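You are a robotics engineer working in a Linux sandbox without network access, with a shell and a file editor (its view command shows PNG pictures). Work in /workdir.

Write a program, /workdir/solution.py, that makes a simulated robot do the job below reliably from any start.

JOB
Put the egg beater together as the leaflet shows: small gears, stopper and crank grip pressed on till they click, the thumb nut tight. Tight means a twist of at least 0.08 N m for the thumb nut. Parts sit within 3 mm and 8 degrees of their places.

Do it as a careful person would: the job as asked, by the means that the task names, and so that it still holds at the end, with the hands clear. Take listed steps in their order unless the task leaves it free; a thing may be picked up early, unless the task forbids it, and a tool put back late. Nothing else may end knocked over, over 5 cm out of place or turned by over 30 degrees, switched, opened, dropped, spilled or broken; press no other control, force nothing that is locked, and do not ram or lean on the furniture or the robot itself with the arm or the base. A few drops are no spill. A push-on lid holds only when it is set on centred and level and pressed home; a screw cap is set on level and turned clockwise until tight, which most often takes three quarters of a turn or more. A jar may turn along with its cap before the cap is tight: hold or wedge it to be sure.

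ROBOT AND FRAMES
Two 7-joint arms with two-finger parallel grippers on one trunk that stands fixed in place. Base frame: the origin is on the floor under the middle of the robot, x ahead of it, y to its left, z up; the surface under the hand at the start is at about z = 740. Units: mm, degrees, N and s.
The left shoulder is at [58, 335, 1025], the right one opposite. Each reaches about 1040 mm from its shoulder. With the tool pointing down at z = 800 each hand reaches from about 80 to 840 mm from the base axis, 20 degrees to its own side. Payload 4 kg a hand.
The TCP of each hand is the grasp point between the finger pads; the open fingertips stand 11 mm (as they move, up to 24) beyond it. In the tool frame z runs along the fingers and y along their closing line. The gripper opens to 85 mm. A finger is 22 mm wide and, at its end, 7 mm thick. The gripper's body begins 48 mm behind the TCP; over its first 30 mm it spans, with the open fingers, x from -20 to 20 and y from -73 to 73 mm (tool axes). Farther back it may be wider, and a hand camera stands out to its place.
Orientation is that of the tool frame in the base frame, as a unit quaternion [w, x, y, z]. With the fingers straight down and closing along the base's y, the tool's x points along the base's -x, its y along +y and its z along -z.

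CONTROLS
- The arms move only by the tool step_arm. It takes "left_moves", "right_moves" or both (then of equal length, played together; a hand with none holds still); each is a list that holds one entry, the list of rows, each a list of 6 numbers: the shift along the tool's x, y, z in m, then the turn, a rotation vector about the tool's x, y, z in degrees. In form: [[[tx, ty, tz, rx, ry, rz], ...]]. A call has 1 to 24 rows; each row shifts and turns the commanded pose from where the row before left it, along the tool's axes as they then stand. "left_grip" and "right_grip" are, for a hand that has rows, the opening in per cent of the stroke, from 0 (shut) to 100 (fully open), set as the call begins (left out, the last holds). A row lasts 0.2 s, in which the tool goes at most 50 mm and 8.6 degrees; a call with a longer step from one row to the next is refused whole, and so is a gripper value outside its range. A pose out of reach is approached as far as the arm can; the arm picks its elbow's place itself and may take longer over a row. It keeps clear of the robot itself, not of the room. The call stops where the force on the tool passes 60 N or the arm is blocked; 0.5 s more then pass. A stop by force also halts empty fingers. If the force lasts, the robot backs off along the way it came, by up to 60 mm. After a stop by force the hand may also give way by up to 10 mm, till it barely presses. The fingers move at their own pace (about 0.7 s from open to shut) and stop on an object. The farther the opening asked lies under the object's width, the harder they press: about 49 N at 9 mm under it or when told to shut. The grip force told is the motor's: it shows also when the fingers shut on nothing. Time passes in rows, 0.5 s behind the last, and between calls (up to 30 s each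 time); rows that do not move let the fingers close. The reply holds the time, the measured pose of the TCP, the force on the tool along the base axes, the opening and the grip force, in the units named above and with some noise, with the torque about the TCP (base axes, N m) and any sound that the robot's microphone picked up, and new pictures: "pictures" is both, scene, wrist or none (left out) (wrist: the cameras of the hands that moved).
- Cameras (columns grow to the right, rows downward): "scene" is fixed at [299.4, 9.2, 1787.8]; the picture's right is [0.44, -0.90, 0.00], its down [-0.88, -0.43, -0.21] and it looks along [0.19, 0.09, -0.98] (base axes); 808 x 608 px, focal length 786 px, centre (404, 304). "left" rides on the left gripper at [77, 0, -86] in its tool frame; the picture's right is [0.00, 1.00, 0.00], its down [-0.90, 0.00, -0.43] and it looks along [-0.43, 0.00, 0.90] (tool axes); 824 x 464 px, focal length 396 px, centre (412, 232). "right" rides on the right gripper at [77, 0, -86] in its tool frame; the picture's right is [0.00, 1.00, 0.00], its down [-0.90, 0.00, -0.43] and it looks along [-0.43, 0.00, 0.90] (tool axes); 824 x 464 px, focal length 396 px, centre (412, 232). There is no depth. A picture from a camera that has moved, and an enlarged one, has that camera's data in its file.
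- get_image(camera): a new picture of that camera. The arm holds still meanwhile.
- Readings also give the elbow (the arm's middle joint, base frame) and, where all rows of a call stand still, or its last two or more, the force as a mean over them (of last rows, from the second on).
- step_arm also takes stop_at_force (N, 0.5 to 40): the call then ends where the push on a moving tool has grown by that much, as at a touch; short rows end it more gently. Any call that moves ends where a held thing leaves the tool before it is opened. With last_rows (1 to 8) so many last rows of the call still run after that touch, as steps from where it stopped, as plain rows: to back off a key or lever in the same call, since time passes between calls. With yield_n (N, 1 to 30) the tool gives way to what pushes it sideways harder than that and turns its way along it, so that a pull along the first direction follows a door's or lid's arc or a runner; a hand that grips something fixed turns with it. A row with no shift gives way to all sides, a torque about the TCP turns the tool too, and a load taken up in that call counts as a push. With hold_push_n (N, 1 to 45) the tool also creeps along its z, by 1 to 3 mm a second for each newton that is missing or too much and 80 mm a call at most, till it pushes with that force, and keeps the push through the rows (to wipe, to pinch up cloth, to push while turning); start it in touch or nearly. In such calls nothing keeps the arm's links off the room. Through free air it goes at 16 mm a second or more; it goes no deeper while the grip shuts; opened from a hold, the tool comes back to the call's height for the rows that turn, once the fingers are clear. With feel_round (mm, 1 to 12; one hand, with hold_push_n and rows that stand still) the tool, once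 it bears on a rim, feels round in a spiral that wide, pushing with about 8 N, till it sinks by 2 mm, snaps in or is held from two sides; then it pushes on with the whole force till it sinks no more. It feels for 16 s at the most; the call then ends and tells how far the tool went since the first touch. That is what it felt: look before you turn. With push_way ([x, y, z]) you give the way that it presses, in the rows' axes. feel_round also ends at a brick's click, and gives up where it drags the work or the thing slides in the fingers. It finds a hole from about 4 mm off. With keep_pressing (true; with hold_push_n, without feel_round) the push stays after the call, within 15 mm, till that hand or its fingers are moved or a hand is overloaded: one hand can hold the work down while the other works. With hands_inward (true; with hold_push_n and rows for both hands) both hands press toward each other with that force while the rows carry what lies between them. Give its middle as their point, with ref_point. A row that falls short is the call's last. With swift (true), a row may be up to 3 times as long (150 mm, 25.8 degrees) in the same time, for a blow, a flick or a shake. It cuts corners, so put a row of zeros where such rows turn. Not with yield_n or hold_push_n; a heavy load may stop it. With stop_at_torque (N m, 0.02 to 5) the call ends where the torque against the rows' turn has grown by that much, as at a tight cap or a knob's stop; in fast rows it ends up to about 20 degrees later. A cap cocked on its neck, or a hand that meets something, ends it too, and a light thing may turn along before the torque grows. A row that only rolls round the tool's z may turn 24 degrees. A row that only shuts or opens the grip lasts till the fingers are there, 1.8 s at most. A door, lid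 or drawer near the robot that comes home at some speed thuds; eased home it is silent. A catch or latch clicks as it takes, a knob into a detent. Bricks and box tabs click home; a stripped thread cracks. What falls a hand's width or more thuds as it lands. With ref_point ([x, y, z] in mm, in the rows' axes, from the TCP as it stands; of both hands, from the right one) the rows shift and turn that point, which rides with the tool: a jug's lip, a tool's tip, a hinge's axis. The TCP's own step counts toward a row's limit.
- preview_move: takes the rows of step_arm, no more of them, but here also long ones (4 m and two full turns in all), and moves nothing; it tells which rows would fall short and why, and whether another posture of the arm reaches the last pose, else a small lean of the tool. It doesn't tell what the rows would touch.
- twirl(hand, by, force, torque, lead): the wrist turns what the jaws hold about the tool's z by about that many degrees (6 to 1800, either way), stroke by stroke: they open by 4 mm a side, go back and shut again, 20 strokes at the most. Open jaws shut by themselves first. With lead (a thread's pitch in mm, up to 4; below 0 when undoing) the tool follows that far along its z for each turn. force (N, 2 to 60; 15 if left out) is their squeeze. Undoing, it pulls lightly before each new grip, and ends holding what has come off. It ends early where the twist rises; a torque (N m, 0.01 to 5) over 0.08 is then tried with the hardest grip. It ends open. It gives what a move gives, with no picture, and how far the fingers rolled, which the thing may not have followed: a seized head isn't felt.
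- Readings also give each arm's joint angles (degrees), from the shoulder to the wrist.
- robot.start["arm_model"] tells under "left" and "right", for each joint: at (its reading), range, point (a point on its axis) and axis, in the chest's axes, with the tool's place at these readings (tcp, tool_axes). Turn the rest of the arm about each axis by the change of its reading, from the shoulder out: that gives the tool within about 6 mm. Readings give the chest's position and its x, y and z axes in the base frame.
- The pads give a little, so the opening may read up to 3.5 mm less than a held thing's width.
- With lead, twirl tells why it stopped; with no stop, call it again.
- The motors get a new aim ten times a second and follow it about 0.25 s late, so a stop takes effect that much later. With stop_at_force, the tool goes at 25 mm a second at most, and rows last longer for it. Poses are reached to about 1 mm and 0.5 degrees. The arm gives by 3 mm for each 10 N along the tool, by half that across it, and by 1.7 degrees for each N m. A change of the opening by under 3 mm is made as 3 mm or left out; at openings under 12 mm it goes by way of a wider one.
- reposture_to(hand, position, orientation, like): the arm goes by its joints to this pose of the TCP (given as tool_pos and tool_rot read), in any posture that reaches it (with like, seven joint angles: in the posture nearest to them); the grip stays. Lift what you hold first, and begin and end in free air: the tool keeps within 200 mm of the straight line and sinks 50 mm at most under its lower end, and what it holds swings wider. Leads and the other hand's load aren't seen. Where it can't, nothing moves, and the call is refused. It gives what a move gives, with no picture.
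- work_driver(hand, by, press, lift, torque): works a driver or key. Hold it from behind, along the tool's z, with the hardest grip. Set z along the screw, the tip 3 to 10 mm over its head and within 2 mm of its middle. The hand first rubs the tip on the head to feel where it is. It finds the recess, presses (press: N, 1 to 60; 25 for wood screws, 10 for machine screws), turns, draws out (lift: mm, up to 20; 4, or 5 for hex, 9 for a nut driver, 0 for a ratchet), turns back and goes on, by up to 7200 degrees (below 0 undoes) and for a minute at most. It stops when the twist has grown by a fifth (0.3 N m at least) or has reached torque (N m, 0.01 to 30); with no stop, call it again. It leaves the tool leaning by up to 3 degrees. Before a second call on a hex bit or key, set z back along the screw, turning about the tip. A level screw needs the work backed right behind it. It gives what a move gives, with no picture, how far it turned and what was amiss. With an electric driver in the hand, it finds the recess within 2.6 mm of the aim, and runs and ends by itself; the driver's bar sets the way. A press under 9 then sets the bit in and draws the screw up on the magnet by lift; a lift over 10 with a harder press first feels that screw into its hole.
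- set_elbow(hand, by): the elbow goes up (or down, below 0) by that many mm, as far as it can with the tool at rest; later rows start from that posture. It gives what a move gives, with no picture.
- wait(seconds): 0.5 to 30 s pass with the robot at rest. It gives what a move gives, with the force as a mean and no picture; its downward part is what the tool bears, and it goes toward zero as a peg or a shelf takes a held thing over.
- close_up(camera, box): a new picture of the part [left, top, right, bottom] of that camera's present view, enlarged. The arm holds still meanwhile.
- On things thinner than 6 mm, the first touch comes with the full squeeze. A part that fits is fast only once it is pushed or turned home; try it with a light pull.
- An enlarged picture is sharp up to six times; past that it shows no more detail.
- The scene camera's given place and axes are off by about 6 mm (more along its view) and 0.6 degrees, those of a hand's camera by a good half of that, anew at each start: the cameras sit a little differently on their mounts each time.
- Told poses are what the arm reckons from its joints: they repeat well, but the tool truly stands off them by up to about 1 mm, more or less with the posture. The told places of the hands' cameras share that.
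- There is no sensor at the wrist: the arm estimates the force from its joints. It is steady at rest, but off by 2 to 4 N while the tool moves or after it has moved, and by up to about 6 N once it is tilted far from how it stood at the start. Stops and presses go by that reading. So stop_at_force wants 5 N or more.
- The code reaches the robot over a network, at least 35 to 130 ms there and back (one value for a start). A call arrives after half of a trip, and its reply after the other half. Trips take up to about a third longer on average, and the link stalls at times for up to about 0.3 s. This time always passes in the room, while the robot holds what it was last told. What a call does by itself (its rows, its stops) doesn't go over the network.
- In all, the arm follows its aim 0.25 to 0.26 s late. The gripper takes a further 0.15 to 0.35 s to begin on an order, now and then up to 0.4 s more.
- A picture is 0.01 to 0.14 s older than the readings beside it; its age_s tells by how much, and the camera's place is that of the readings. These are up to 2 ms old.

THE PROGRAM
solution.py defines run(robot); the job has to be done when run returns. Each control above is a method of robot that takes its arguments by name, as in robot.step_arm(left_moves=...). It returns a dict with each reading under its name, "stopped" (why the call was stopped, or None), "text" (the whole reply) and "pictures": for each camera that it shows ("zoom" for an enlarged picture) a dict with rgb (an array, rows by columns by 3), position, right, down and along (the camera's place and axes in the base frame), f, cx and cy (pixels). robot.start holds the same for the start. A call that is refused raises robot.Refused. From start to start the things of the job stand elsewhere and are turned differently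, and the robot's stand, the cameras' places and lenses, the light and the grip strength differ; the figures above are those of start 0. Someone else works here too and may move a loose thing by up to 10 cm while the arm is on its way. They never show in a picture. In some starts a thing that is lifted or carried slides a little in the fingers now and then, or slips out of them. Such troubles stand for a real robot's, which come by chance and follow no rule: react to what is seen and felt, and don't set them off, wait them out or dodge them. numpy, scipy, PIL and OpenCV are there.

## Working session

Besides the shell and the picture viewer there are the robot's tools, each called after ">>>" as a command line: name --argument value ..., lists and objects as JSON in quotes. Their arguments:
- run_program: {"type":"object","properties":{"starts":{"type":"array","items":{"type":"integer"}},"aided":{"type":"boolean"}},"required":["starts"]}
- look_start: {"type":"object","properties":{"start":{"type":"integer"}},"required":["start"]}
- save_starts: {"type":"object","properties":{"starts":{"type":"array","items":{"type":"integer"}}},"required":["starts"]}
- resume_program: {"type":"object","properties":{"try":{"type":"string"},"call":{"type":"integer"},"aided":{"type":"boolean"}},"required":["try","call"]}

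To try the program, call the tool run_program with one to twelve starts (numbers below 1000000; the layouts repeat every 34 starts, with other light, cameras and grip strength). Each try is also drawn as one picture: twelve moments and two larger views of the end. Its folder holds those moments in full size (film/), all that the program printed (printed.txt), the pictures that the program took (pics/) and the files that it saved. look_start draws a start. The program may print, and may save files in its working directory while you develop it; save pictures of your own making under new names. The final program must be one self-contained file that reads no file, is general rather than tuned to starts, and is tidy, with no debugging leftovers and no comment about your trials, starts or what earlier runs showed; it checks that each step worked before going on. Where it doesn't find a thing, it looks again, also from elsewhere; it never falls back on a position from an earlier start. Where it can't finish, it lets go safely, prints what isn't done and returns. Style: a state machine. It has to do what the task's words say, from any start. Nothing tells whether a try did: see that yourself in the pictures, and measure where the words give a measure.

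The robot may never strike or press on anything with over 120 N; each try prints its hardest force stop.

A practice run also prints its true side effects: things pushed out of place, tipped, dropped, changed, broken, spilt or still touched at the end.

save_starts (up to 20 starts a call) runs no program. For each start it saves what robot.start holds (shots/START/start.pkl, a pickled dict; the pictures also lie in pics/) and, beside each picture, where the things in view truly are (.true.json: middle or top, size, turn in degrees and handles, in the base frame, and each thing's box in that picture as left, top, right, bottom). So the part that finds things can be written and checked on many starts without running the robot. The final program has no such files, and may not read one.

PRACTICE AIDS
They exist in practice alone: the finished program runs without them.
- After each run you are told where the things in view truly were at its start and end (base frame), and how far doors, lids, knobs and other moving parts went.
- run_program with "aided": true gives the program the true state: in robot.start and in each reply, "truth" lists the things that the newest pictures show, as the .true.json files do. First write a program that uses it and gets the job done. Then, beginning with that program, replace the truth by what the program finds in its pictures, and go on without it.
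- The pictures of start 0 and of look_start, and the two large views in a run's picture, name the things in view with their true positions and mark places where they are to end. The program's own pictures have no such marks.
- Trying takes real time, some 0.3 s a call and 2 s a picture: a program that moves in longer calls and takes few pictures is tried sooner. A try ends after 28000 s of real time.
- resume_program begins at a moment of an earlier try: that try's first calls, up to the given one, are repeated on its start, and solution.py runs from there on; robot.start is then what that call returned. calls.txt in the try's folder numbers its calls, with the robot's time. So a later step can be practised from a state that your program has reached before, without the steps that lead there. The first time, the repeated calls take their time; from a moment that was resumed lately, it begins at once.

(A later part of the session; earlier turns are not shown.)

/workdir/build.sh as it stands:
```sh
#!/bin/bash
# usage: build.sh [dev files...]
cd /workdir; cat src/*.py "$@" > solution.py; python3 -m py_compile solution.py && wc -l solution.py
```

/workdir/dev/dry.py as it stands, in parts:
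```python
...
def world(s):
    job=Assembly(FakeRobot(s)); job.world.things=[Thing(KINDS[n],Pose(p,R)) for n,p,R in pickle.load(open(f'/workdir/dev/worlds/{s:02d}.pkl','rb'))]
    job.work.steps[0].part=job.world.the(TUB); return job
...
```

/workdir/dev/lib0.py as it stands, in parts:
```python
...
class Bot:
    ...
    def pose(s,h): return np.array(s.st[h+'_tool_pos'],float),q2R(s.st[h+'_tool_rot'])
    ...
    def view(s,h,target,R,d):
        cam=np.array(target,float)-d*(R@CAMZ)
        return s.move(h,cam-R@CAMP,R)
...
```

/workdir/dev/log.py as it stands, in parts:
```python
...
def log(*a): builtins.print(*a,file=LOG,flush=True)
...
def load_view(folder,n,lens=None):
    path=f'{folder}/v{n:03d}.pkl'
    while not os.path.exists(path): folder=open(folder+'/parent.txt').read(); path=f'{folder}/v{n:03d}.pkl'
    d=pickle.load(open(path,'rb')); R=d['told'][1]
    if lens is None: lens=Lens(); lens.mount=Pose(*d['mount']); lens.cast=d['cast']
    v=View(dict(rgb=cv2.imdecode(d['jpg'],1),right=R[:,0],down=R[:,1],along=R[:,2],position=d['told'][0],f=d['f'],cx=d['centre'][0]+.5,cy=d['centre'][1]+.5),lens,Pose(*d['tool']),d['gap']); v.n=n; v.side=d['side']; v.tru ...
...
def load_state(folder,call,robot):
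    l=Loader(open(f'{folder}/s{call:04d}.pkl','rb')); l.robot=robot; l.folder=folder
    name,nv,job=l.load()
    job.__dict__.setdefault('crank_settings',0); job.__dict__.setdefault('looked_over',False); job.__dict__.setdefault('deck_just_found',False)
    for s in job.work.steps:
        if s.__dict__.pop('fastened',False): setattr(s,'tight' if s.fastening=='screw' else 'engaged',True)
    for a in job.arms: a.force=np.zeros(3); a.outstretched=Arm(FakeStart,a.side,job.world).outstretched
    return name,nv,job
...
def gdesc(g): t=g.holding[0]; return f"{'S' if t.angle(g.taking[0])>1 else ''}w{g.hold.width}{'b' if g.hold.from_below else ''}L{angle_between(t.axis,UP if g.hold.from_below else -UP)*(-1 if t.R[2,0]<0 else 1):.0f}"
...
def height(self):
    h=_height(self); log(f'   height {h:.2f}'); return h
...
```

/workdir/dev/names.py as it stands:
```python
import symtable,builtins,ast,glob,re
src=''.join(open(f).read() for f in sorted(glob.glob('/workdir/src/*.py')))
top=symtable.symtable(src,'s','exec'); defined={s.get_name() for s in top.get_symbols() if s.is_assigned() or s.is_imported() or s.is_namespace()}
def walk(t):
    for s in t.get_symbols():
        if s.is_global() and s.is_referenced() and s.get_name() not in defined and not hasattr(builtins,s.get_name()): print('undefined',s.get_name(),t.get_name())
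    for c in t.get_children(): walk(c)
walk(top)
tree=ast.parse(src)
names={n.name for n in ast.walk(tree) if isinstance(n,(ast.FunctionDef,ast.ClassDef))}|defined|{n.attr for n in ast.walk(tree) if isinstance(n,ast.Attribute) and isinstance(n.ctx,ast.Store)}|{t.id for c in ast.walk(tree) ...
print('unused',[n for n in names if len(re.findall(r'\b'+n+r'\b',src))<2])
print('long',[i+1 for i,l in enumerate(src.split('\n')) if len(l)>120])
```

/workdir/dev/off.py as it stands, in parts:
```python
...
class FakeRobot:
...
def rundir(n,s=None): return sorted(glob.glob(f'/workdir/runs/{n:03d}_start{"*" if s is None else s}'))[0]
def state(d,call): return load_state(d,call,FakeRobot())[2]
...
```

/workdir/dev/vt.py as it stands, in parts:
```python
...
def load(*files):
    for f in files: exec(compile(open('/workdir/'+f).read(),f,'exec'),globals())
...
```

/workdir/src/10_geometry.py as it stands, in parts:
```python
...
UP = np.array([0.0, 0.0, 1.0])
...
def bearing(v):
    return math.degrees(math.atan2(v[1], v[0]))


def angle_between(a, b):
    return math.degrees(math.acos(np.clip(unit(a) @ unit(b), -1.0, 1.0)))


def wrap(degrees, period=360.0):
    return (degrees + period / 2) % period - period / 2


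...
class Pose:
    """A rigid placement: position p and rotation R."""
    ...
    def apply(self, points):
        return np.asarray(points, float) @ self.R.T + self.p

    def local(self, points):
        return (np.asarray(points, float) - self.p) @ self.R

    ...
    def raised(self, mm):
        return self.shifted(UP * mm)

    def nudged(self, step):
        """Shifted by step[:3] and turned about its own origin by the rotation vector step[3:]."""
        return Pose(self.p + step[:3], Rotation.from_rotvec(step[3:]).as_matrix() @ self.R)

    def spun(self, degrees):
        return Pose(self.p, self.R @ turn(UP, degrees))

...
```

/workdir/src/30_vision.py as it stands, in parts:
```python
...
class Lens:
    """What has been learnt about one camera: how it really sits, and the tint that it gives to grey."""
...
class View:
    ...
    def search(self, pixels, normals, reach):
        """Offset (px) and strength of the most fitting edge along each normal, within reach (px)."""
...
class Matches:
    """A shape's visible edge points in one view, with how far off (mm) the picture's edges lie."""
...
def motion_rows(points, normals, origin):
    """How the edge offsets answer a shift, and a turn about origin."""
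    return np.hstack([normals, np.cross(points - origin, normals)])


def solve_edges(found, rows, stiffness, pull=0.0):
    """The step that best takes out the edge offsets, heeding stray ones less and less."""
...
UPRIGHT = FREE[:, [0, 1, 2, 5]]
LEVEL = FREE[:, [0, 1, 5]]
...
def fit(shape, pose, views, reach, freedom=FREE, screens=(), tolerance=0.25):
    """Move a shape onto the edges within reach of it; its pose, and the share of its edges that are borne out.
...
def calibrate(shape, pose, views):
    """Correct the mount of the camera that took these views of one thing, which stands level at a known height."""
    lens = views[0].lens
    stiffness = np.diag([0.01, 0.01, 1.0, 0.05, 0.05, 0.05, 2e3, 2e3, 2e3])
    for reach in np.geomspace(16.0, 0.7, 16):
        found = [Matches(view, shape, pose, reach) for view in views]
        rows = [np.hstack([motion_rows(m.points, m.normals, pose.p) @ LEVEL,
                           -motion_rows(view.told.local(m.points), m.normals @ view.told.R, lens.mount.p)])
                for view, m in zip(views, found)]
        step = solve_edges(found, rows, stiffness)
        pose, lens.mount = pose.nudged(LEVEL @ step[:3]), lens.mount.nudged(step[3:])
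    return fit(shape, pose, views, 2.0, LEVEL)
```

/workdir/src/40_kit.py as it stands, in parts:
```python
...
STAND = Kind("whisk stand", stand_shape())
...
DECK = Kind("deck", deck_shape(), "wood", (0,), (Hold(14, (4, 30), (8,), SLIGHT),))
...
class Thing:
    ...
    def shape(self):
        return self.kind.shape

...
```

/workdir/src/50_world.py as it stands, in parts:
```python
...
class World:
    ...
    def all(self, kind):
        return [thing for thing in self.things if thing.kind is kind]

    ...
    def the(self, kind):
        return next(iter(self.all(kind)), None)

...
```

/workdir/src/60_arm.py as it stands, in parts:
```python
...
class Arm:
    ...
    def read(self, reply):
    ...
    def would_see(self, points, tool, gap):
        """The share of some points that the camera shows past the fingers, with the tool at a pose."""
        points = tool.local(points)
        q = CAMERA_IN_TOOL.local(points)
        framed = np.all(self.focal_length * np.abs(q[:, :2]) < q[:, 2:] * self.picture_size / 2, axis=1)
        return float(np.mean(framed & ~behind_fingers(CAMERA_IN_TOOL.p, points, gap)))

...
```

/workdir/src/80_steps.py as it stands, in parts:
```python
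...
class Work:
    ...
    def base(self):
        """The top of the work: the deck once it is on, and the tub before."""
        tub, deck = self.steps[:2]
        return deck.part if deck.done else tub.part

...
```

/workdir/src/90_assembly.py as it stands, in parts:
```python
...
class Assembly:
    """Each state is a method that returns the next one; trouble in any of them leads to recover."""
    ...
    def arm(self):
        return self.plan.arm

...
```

```bash
cd /workdir && sed -n 1,45p runs/029_start18/log.txt | sed -E 's/ +/ /g' | grep -v "^ #" | cut -c1-170; cat > /tmp/t2.py <<'EOF'
exec(open('/workdir/dev/off.py').read())
d=rundir(29,18)
for n in range(8,26):
    v=load_view(d,n); print(n,v.side,v.told.p,round(angle_between(v.told.axis,-UP)),round(bearing(v.told.R[:,0])),v.f)
EOF
python3 /tmp/t2.py
```

```text
== survey @0 t0 deck on the tub 
 find_large mat 0.57 [603.46 -64.6 740. ] t0.0@0 y1.8
 find_large mat 0.61 [604.48 -64.29 740. ] t0.0@0 y1.4
 find_large leaflet 0.66 [ 860.83 -133.46 740. ] t0.0@0 y6.1
 find_large whisk stand 0.62 [ 711.37 -292.82 748. ] t0.0@0 y91.2
 find_large deck 0.80 [706.12 155.41 759. ] t0.0@0 y72.2
 find_large tub 0.63 [502.87 42.96 748. ] t0.0@0 y160.8
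== calibrate @31 t93 deck on the tub 
 calibrate [ 708.79 -296.27 748. ] t0.0@0 y90.5 0.91 mount [ 6.2 -1.7 5.96] [ 0.01 -0.01 1.37]
 calibrate [704.75 155.22 759. ] t0.0@0 y72.1 0.89 mount [ 1.03 2.14 -2.46] [-0.04 -0.05 0.05]
== take_stock @79 t159 deck on the tub 
 find_large mat 0.83 [602.83 -64.11 740. ] t0.0@0 y1.7
 fit leaflet v1,2,3,4 f3 [ 862.01 -133.06 740. ] t0.0@0 y4.8 d[1.18 0.4 0. ] a1.3 ok 0.64
 find_large leaflet 0.84 [ 863.25 -142.91 740. ] t0.0@0 y6.1
 fit whisk stand v1,2,3,4 f3 [ 709.92 -295.42 748. ] t0.0@0 y91.6 d[1.12 0.85 0. ] a1.1 ok 0.72
 find_large whisk stand 0.72 [ 709.91 -295.42 748. ] t0.0@0 y91.6
 fit deck v1,2,3,4 f3 [704.31 154.65 759. ] t0.0@0 y72.1 d[-0.45 -0.58 0. ] a0.0 ok 0.84
 fit tub v1,2,3,4 f3 [500.62 41.71 748. ] t0.0@0 y160.7 d[-2.25 -1.25 0. ] a0.0 ok 0.81
 find_parts crank wheel [('[482.36 218.1 747.04] t0.0@0 y151.0', 0.8)]
 find_parts whisk [('[ 502.26 -307.52 772.45] t78.8@-37 y34.3', 0.65), ('[ 772.31 -490.63 763.47] t74.9@-136 y-30.1', 0.63)]
 find_parts crank grip [('[746.54 -97.16 755.94] t86.6@165 y58.0', 0.82)]
 find_parts small gear [('[ 494.67 -141.7 747.92] t0.0@0 y19.2', 0.7), ('[ 518.67 -203.69 747. ] t7.1@72 y-3.0', 0.59)]
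 find_parts stopper [('[ 406.51 -319.96 754.61] t90.0@-9 y81.5', 0.62)]
 find_parts thumb nut [('[ 613.97 -324.54 747.79] t5.5@108 y17.0', 0.61)]
 find_parts collar [('[741.2 -52.75 746.78] t0.0@0 y8.7', 0.77)]
 recognise crank wheel v23,24 0.88 [482.57 218.71 747.99] t0.0@0 y151.0
 recognise whisk v25,26 0.76 [ 501.39 -309.59 772.6 ] t79.2@-36 y37.0
 recognise whisk v27,28 0.78 [ 774.81 -486.22 764.3 ] t79.3@-133 y-32.3
 recognise small gear v29,30 0.92 [ 494.33 -142.77 748.41] t0.0@0 y18.3
 recognise small gear v31,32 0.95 [ 518.84 -203.07 748.1 ] t0.0@0 y-2.7
 recognise stopper v33,34 0.78 [ 427.05 -325.8 752.2 ] t89.8@-180 y-83.3
 recognise thumb nut v35,36 0.88 [ 612.99 -324.3 748.73] t0.0@0 y1.5
 recognise collar v37,38 0.77 [740.48 -53.42 748.57] t0.0@0 y9.3
== next_step @129 t651 deck on the tub 
== locate @129 t651 deck on the tub 
 fit_closely deck v39,40 f4 [704.67 154.97 759.09] t0.0@0 y72.1 d[0.36 0.32 0.09] a0.0 ok 0.88
== choose_grasp @137 t662 deck on the tub 
== sight_tub @137 t662 deck on the tub 
 fit_closely tub v41 f3 [500.8 42.14 748. ] t0.0@0 y160.8 d[0.17 0.44 0. ] a0.1 ok 0.85
== pick @140 t666 deck on the tub left cost 0.5 w14L10 relay False way [0. 0. 1.] tool-tilt 10
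 fit_closely deck v42 f3 [704.78 155.46 759.09] t0.0@0 y72.2 d[0.11 0.49 0. ] a0.1 ok 0.90
8 right [ 748.2 -210.3 1167.8] 0 -90 395.7
9 right [ 711.2 -294.3 1082.7] 0 -90 395.7
10 right [ 592.3 -293.2  990. ] 30 -90 395.7
11 right [ 710.7 -184.4  972. ] 30 -23 395.7
12 right [ 711.2 -294.5 1041.9] 0 0 395.7
13 right [ 601.4 -293.   973.1] 30 67 395.7
14 right [ 711.4 -424.8 1007.3] 30 -157 395.7
15 right [ 763.4 -294.4  975.4] 15 -118 395.7
16 left [ 704.8  154.1 1073.5] 0 -90 395.7
17 left [586.6 156.1 983.5] 30 -90 395.7
18 left [707.3 264.7 966.5] 30 -24 395.7
19 left [ 706.6  156.1 1035.9] 0 -30 395.7
20 left [596.6 155.  966.2] 30 66 395.7
21 left [ 706.4   25.4 1000.9] 30 -157 395.7
22 left [758.9 155.9 968.4] 15 -118 395.7
23 left [565.4 169.3 960.1] 30 -120 795.3
24 left [524.7 324.  960.9] 30 -53 797.3
25 right [ 590.4 -294.1  953. ] 30 -90 882.8
```

```bash
cd /workdir && cat > /tmp/t3.py <<'EOF'
exec(open('/workdir/dev/off.py').read())
def calib(shape,pose,views,prior=0.0,extra=0):
    lens=views[0].lens
    stiffness=np.diag([0.01,0.01,1.0,0.05,0.05,0.05,2e3,2e3,2e3])
    P=np.diag([0,0,0]+[prior/3.0**2]*3+[prior/math.radians(0.25)**2]*3)
    for reach in list(np.geomspace(16.0,0.7,16))+[0.7]*extra:
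        found=[Matches(view,shape,pose,reach) for view in views]
        rows=[np.hstack([motion_rows(m.points,m.normals,pose.p)@LEVEL,-motion_rows(view.told.local(m.points),m.normals@view.told.R,lens.mount.p)]) for view,m in zip(views,found)]
        x=np.concatenate([np.zeros(3),lens.mount.p,Rotation.from_matrix(lens.mount.R).as_rotvec()])
        step=solve_edges(found,rows,stiffness+P,P@x)
        pose,lens.mount=pose.nudged(LEVEL@step[:3]),lens.mount.nudged(step[3:])
    return fit(shape,pose,views,2.0,LEVEL)
def desc(r,lens): return f"y{r[0].yaw:.2f} {r[1]:.2f} {lens.mount.p.round(1)} {np.degrees(Rotation.from_matrix(lens.mount.R).as_rotvec()).round(2)}"
if __name__=='__main__':
  for run,s in ((29,18),(30,19),(29,45),(30,27),(29,6),(30,14)):
    d=rundir(run,s)
    call=int(re.search(r'== calibrate @(\d+)',open(d+'/log.txt').read())[1])
    _,nv,job=load_state(d,call,FakeRobot())
    V=[load_view(d,n) for n in range(nv+1,nv+8)]
    tr=[t for t in V[0].truth if 'stand' in str(t)] if V[0].truth else None
    print(d[-12:],[v.side[0] for v in V],tr)
    for prior,extra in((0,0),(0,20),(5,0),(25,0),(25,20)):
        lens=Lens()
        for v in V: v.lens=lens
        th=job.world.the(STAND)
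        print('  ',prior,extra,desc(calib(th.shape,th.pose,V,prior,extra),lens))
EOF
python3 /tmp/t3.py | cut -c1-330
```

```text
/029_start18 ['r', 'r', 'r', 'r', 'r', 'r', 'r'] [{'name': 'whisk stand', 'centre': [709.0, -294.0, 782.0], 'size': [160.0, 68.0, 69.0], 'yaw': -88.0, 'tilt': 0, 'foot_top_z': [748.0, 817.0]}]
   0 0 y90.54 0.91 [ 6.2 -1.7  6. ] [ 0.01 -0.01  1.37]
   0 20 y90.54 0.91 [ 6.2 -1.7  6. ] [ 0.01 -0.01  1.37]
   5 0 y91.87 0.91 [ 5.5 -1.7  5.8] [0.05 0.12 0.05]
   25 0 y91.96 0.73 [ 5.1 -1.5  4. ] [ 0.06  0.15 -0.  ]
   25 20 y92.17 0.34 [ 2.6 -0.7 -0.3] [ 0.03  0.06 -0.  ]
/030_start19 ['r', 'r', 'r', 'r', 'r', 'r', 'r'] [{'name': 'whisk stand', 'centre': [634.0, -248.0, 782.0], 'size': [160.0, 68.0, 69.0], 'yaw': -90.0, 'tilt': 0, 'foot_top_z': [748.0, 817.0]}]
   0 0 y88.34 0.92 [-2.  -0.6 -3.6] [ 0.46 -0.39  1.47]
   0 20 y88.34 0.92 [-2.  -0.6 -3.6] [ 0.46 -0.39  1.47]
   5 0 y89.77 0.91 [-3.1 -1.3 -3.5] [ 0.26 -0.17  0.07]
   25 0 y89.85 0.86 [-3.4 -1.8 -2.2] [ 0.07 -0.1   0.01]
   25 20 y89.85 0.86 [-3.4 -1.8 -2.2] [ 0.07 -0.1   0.01]
/029_start45 ['r', 'r', 'r', 'r', 'r', 'r', 'r'] [{'name': 'whisk stand', 'centre': [709.0, -324.0, 782.0], 'size': [160.0, 68.0, 69.0], 'yaw': -89.0, 'tilt': 0, 'foot_top_z': [748.0, 817.0]}]
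   0 0 y90.33 0.93 [3.5 2.7 3.2] [0.05 0.27 0.75]
   0 20 y90.33 0.93 [3.5 2.7 3.2] [0.05 0.27 0.75]
   5 0 y91.03 0.93 [3.7 2.5 3.2] [0.01 0.21 0.05]
   25 0 y91.06 0.93 [4.  2.3 2.8] [-0.03  0.14  0.01]
   25 20 y91.06 0.93 [4.  2.3 2.8] [-0.03  0.14  0.01]
/030_start27 ['r', 'r', 'r', 'r', 'r', 'r', 'r'] [{'name': 'whisk stand', 'centre': [710.0, -278.0, 782.0], 'size': [160.0, 68.0, 69.0], 'yaw': -90.0, 'tilt': 0, 'foot_top_z': [748.0, 817.0]}]
   0 0 y89.83 0.93 [ 1.1  2.  -1.2] [0.22 0.28 0.74]
   0 20 y89.83 0.93 [ 1.1  2.  -1.2] [0.22 0.29 0.74]
   5 0 y90.52 0.92 [ 1.6  1.5 -1.2] [0.1  0.14 0.05]
   25 0 y90.56 0.92 [ 1.9  1.1 -1. ] [0.01 0.08 0.01]
   25 20 y90.56 0.92 [ 1.9  1.1 -1. ] [0.01 0.08 0.01]
s/029_start6 ['r', 'r', 'r', 'r', 'r', 'r', 'r'] [{'name': 'whisk stand', 'centre': [609.0, -287.0, 782.0], 'size': [160.0, 68.0, 69.0], 'yaw': -92.0, 'tilt': 0, 'foot_top_z': [748.0, 817.0]}]
   0 0 y88.23 0.92 [ 0.6 -1.5  5. ] [0.29 0.04 0.39]
   0 20 y88.23 0.92 [ 0.6 -1.5  5. ] [0.29 0.04 0.39]
   5 0 y88.59 0.92 [ 0.6 -2.   4.8] [0.16 0.04 0.03]
   25 0 y88.63 0.91 [ 0.6 -2.2  4.3] [0.09 0.02 0.  ]
   25 20 y88.63 0.91 [ 0.6 -2.2  4.3] [0.09 0.02 0.  ]
/030_start14 ['r', 'r', 'r', 'r', 'r', 'r', 'r'] [{'name': 'whisk stand', 'centre': [653.0, -419.0, 782.0], 'size': [160.0, 68.0, 69.0], 'yaw': -88.0, 'tilt': 0, 'foot_top_z': [748.0, 817.0]}]
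   0 0 y91.29 0.92 [1.4 0.  1.7] [-0.11 -0.21  0.46]
   0 20 y91.29 0.92 [1.4 0.  1.7] [-0.11 -0.21  0.46]
   5 0 y91.76 0.92 [0.8 0.3 1.6] [-0.04 -0.06  0.01]
   25 0 y91.78 0.92 [0.6 0.4 1.5] [-0.02 -0.01  0.  ]
   25 20 y91.78 0.92 [0.6 0.4 1.5] [-0.02 -0.01  0.  ]
```

```bash
cd /workdir && cat > /tmp/t4.py <<'EOF'
exec(open('/workdir/dev/off.py').read())
def calib(shape,pose,views,rot,roll,tr):
    lens=views[0].lens
    stiffness=np.diag([0.01,0.01,1.0,0.05,0.05,0.05,2e3,2e3,2e3])
    k=1/math.radians(0.25)**2
    P=np.diag([0,0,0,tr/9,tr/9,tr/36,rot*k,rot*k,roll*k])
    for reach in np.geomspace(16.0,0.7,16):
        found=[Matches(view,shape,pose,reach) for view in views]
        rows=[np.hstack([motion_rows(m.points,m.normals,pose.p)@LEVEL,-motion_rows(view.told.local(m.points),m.normals@view.told.R,lens.mount.p)]) for view,m in zip(views,found)]
        x=np.concatenate([np.zeros(3),lens.mount.p,Rotation.from_matrix(lens.mount.R).as_rotvec()])
        step=solve_edges(found,rows,stiffness+P,P@x)
        pose,lens.mount=pose.nudged(LEVEL@step[:3]),lens.mount.nudged(step[3:])
    return fit(shape,pose,views,2.0,LEVEL)
VAR=[(0,0,0),(0,3,0),(1,1,0),(3,3,0),(3,3,3),(10,10,0)]
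res={v:[] for v in VAR}; mer={v:[] for v in VAR}
dirs=sorted(glob.glob('/workdir/runs/030_*')+glob.glob('/workdir/runs/029_*'))[int(sys.argv[1])::2]
for d in dirs:
    txt=open(d+'/log.txt').read()
    call=int(re.search(r'== calibrate @(\d+)',txt)[1])
    _,nv,job=load_state(d,call,FakeRobot())
    V=[load_view(d,n) for n in range(nv+1,nv+15)]
    lenses={}
    for var in VAR:
        for side,kind in (('right',STAND),('left',DECK)):
            W=[v for v in V if v.side==side][:7]; lens=Lens()
            for v in W: v.lens=lens
            th=min(job.world.all(DECK)+job.world.all(STAND),key=lambda t:np.linalg.norm(t.pose.p-job.arms[side=='right'].shoulder))
            mer[var].append(calib(th.shape,th.pose,W,*var)[1]); lenses[var,side]=lens
    ms=[m for m in re.finditer(r'fit deck v([\d,]+) f4 \[\s*([-\d.]+)\s+([-\d.]+)\s+([-\d.]+)\s*\] \S+ y([-\d.]+) .* ok ([\d.]+)',txt) if float(m[6])>0.7]
    for m in ms[:22:2]:
        W=[load_view(d,int(n)) for n in m[1].split(',')]
        t=[t for t in (W[-1].truth or []) if t['name']=='gear deck']
        if not t: continue
        t=t[0]; pose=Pose((float(m[2]),float(m[3]),833.0)).spun(float(m[5]))
        for var in VAR:
            for v in W: v.lens=lenses[var,v.side]
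            p,_=fit(DECK.shape,pose,W,4.0,UPRIGHT); p,ok=fit(DECK.shape,p,W,1.5,UPRIGHT)
            res[var].append((p.p[0]-t['centre'][0],p.p[1]-t['centre'][1],p.p[2]-833,wrap(p.yaw-t['yaw'],180),len(W),W[0].side=='right'))
pickle.dump((res,mer),open(f'/tmp/cal{sys.argv[1]}.pkl','wb'))
EOF
(OMP_NUM_THREADS=1 python3 /tmp/t4.py 0 & OMP_NUM_THREADS=1 python3 /tmp/t4.py 1; wait) 2>&1 | tail; python3 - <<'EOF'
import pickle,numpy as np
np.set_printoptions(precision=2,suppress=True)
A=[pickle.load(open(f'/tmp/cal{i}.pkl','rb')) for i in (0,1)]
for var in A[0][0]:
    r=np.array(A[0][0][var]+A[1][0][var]); m=np.array(A[0][1][var]+A[1][1][var])
    xy=np.hypot(r[:,0],r[:,1])
    print(var,len(r),'rms',np.sqrt((r[:,:4]**2).mean(0)),'xy p50/p90/max',np.percentile(xy,[50,90,100]),'yaw max',np.abs(r[:,3]).max().round(2),'merit',m.min().round(2),m.mean().round(3))
EOF
```

```text
(0, 0, 0) 212 rms [0.93 1.02 0.61 0.57] xy p50/p90/max [1.15 2.01 2.93] yaw max 2.5 merit 0.6 0.898
(0, 3, 0) 212 rms [0.9  0.97 0.65 0.38] xy p50/p90/max [1.14 1.95 2.94] yaw max 0.89 merit 0.58 0.897
(1, 1, 0) 212 rms [0.89 0.97 0.61 0.37] xy p50/p90/max [1.11 1.95 2.83] yaw max 0.83 merit 0.57 0.897
(3, 3, 0) 212 rms [0.89 0.97 0.6  0.38] xy p50/p90/max [1.11 1.93 2.85] yaw max 0.86 merit 0.57 0.897
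(3, 3, 3) 212 rms [0.89 0.96 0.59 0.38] xy p50/p90/max [1.13 1.95 2.84] yaw max 0.86 merit 0.57 0.897
(10, 10, 0) 212 rms [0.89 0.97 0.59 0.38] xy p50/p90/max [1.14 1.96 2.91] yaw max 0.95 merit 0.56 0.895
```

```bash
cd /workdir && cat > /tmp/e4.py <<'EOF'
import sys; sys.path.insert(0,'dev'); from sub import sub
V='src/30_vision.py'
sub(V,'''    """Correct the mount of the camera that took these views of one thing, which stands level at a known height."""
    lens = views[0].lens
    stiffness = np.diag([0.01, 0.01, 1.0, 0.05, 0.05, 0.05, 2e3, 2e3, 2e3])
''','''    """Correct the mount of the camera that took these views of one thing, which stands level at a known height.

    The camera's roll can hardly be told from the thing's spin, so a spring holds the mount's turn near to none.
    """
    lens, spring = views[0].lens, 1.2e5
    stiffness = np.diag([0.01, 0.01, 1.0, 0.05, 0.05, 0.05, spring, spring, spring])
''')
sub(V,'''        step = solve_edges(found, rows, stiffness)
        pose, lens.mount =''','''        pull = np.concatenate([np.zeros(6), spring * Rotation.from_matrix(lens.mount.R).as_rotvec()])
        step = solve_edges(found, rows, stiffness, pull)
        pose, lens.mount =''')
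EOF
python3 /tmp/e4.py; ./build.sh dev/log.py; python3 dev/names.py; (OMP_NUM_THREADS=1 timeout 560 python3 dev/dry.py 21 2 6 & OMP_NUM_THREADS=1 timeout 560 python3 dev/dry.py 29 32 33; wait) 2>&1 | cut -c1-250
```

```text
2768 solution.py
unused ['__matmul__']
long []
Traceback (most recent call last):
  File "/workdir/dev/dry.py", line 27, in <module>
    for s in sys.argv[1:]: dry(int(s))
                           ~~~^^^^^^^^
  File "/workdir/dev/dry.py", line 7, in dry
    job=world(s); out=f'{s}'; t0=time.time()
  File "/workdir/dev/dry.py", line 4, in world
    job=Assembly(FakeRobot(s)); job.world.things=[Thing(KINDS[n],Pose(p,R)) for n,p,R in pickle.load(open(f'/workdir/dev/worlds/{s:02d}.pkl','rb'))]
                                                                                                     ~~~~^^^^^^^^^^^^^^^^^^^^^^^^^^^^^^^^^^^^^^^^^
FileNotFoundError: [Errno 2] No such file or directory: '/workdir/dev/worlds/21.pkl'
Traceback (most recent call last):
  File "/workdir/dev/dry.py", line 27, in <module>
    for s in sys.argv[1:]: dry(int(s))
                           ~~~^^^^^^^^
  File "/workdir/dev/dry.py", line 7, in dry
    job=world(s); out=f'{s}'; t0=time.time()
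  File "/workdir/dev/dry.py", line 4, in world
    job=Assembly(FakeRobot(s)); job.world.things=[Thing(KINDS[n],Pose(p,R)) for n,p,R in pickle.load(open(f'/workdir/dev/worlds/{s:02d}.pkl','rb'))]
                                                                                                     ~~~~^^^^^^^^^^^^^^^^^^^^^^^^^^^^^^^^^^^^^^^^^
FileNotFoundError: [Errno 2] No such file or directory: '/workdir/dev/worlds/29.pkl'
```

```bash
cd /workdir && (OMP_NUM_THREADS=1 timeout 560 python3 dev/dry.py 5 10 15 & OMP_NUM_THREADS=1 timeout 560 python3 dev/dry.py 17 25 31; wait) 2>&1 | cut -c1-250; cat > /tmp/t5.py <<'EOF'
exec(open('/workdir/dev/off.py').read())
for run,s in ((30,21),(29,2),(29,6)):
    d=rundir(run,s); call=int(re.findall(r'== choose_grasp @(\d+) t\d+ crank grip',open(d+'/log.txt').read())[0])
    job=state(d,call); t0=time.time(); Assembly.__dict__['choose_grasp'].raw(job); p=job.plan
    tool=(p.goal@p.holding).raised(job.step.entry+9)
    print(s,p.arm.side,gdesc(p.grasp),round(p.cost,1),job.relaying,round(p.arm.would_see(job.work.base.pose.apply(DECK.shape.points),tool,23),2),round(time.time()-t0))
EOF
python3 /tmp/t5.py
```

```text
17 |de |wh rw8L60:5.0 |wh Rrw26bL-90:7.4 |ge |ge |st |wh |co |nu |gr t7
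5 |de |wh |wh |ge |ge |st Rrw24L90:3.7 |wh |co |nu |gr Rlw34L90:2.2 t18
25 |de |wh Rrw9L90:2.1 |wh rw8L60:5.6 |ge |ge |st |wh |co |nu |gr Rlw34L90:2.7 t13
10 |de |wh |wh |ge |ge |st |wh |co |nu |gr t4
31 |de |wh |wh lw8L50:6.6 |ge |ge |st |wh |co |nu |gr Rlw34L90:4.2 t8
15 |de |wh Rlw9L90:2.3 |wh |ge |ge |st lw24L-70:5.2 |wh |co |nu |gr t8
21 left w23L60 4.2 False 0.33 1
2 right w23L-60 6.3 False 0.55 1
6 left w23L50 3.8 False 0.7 1
```

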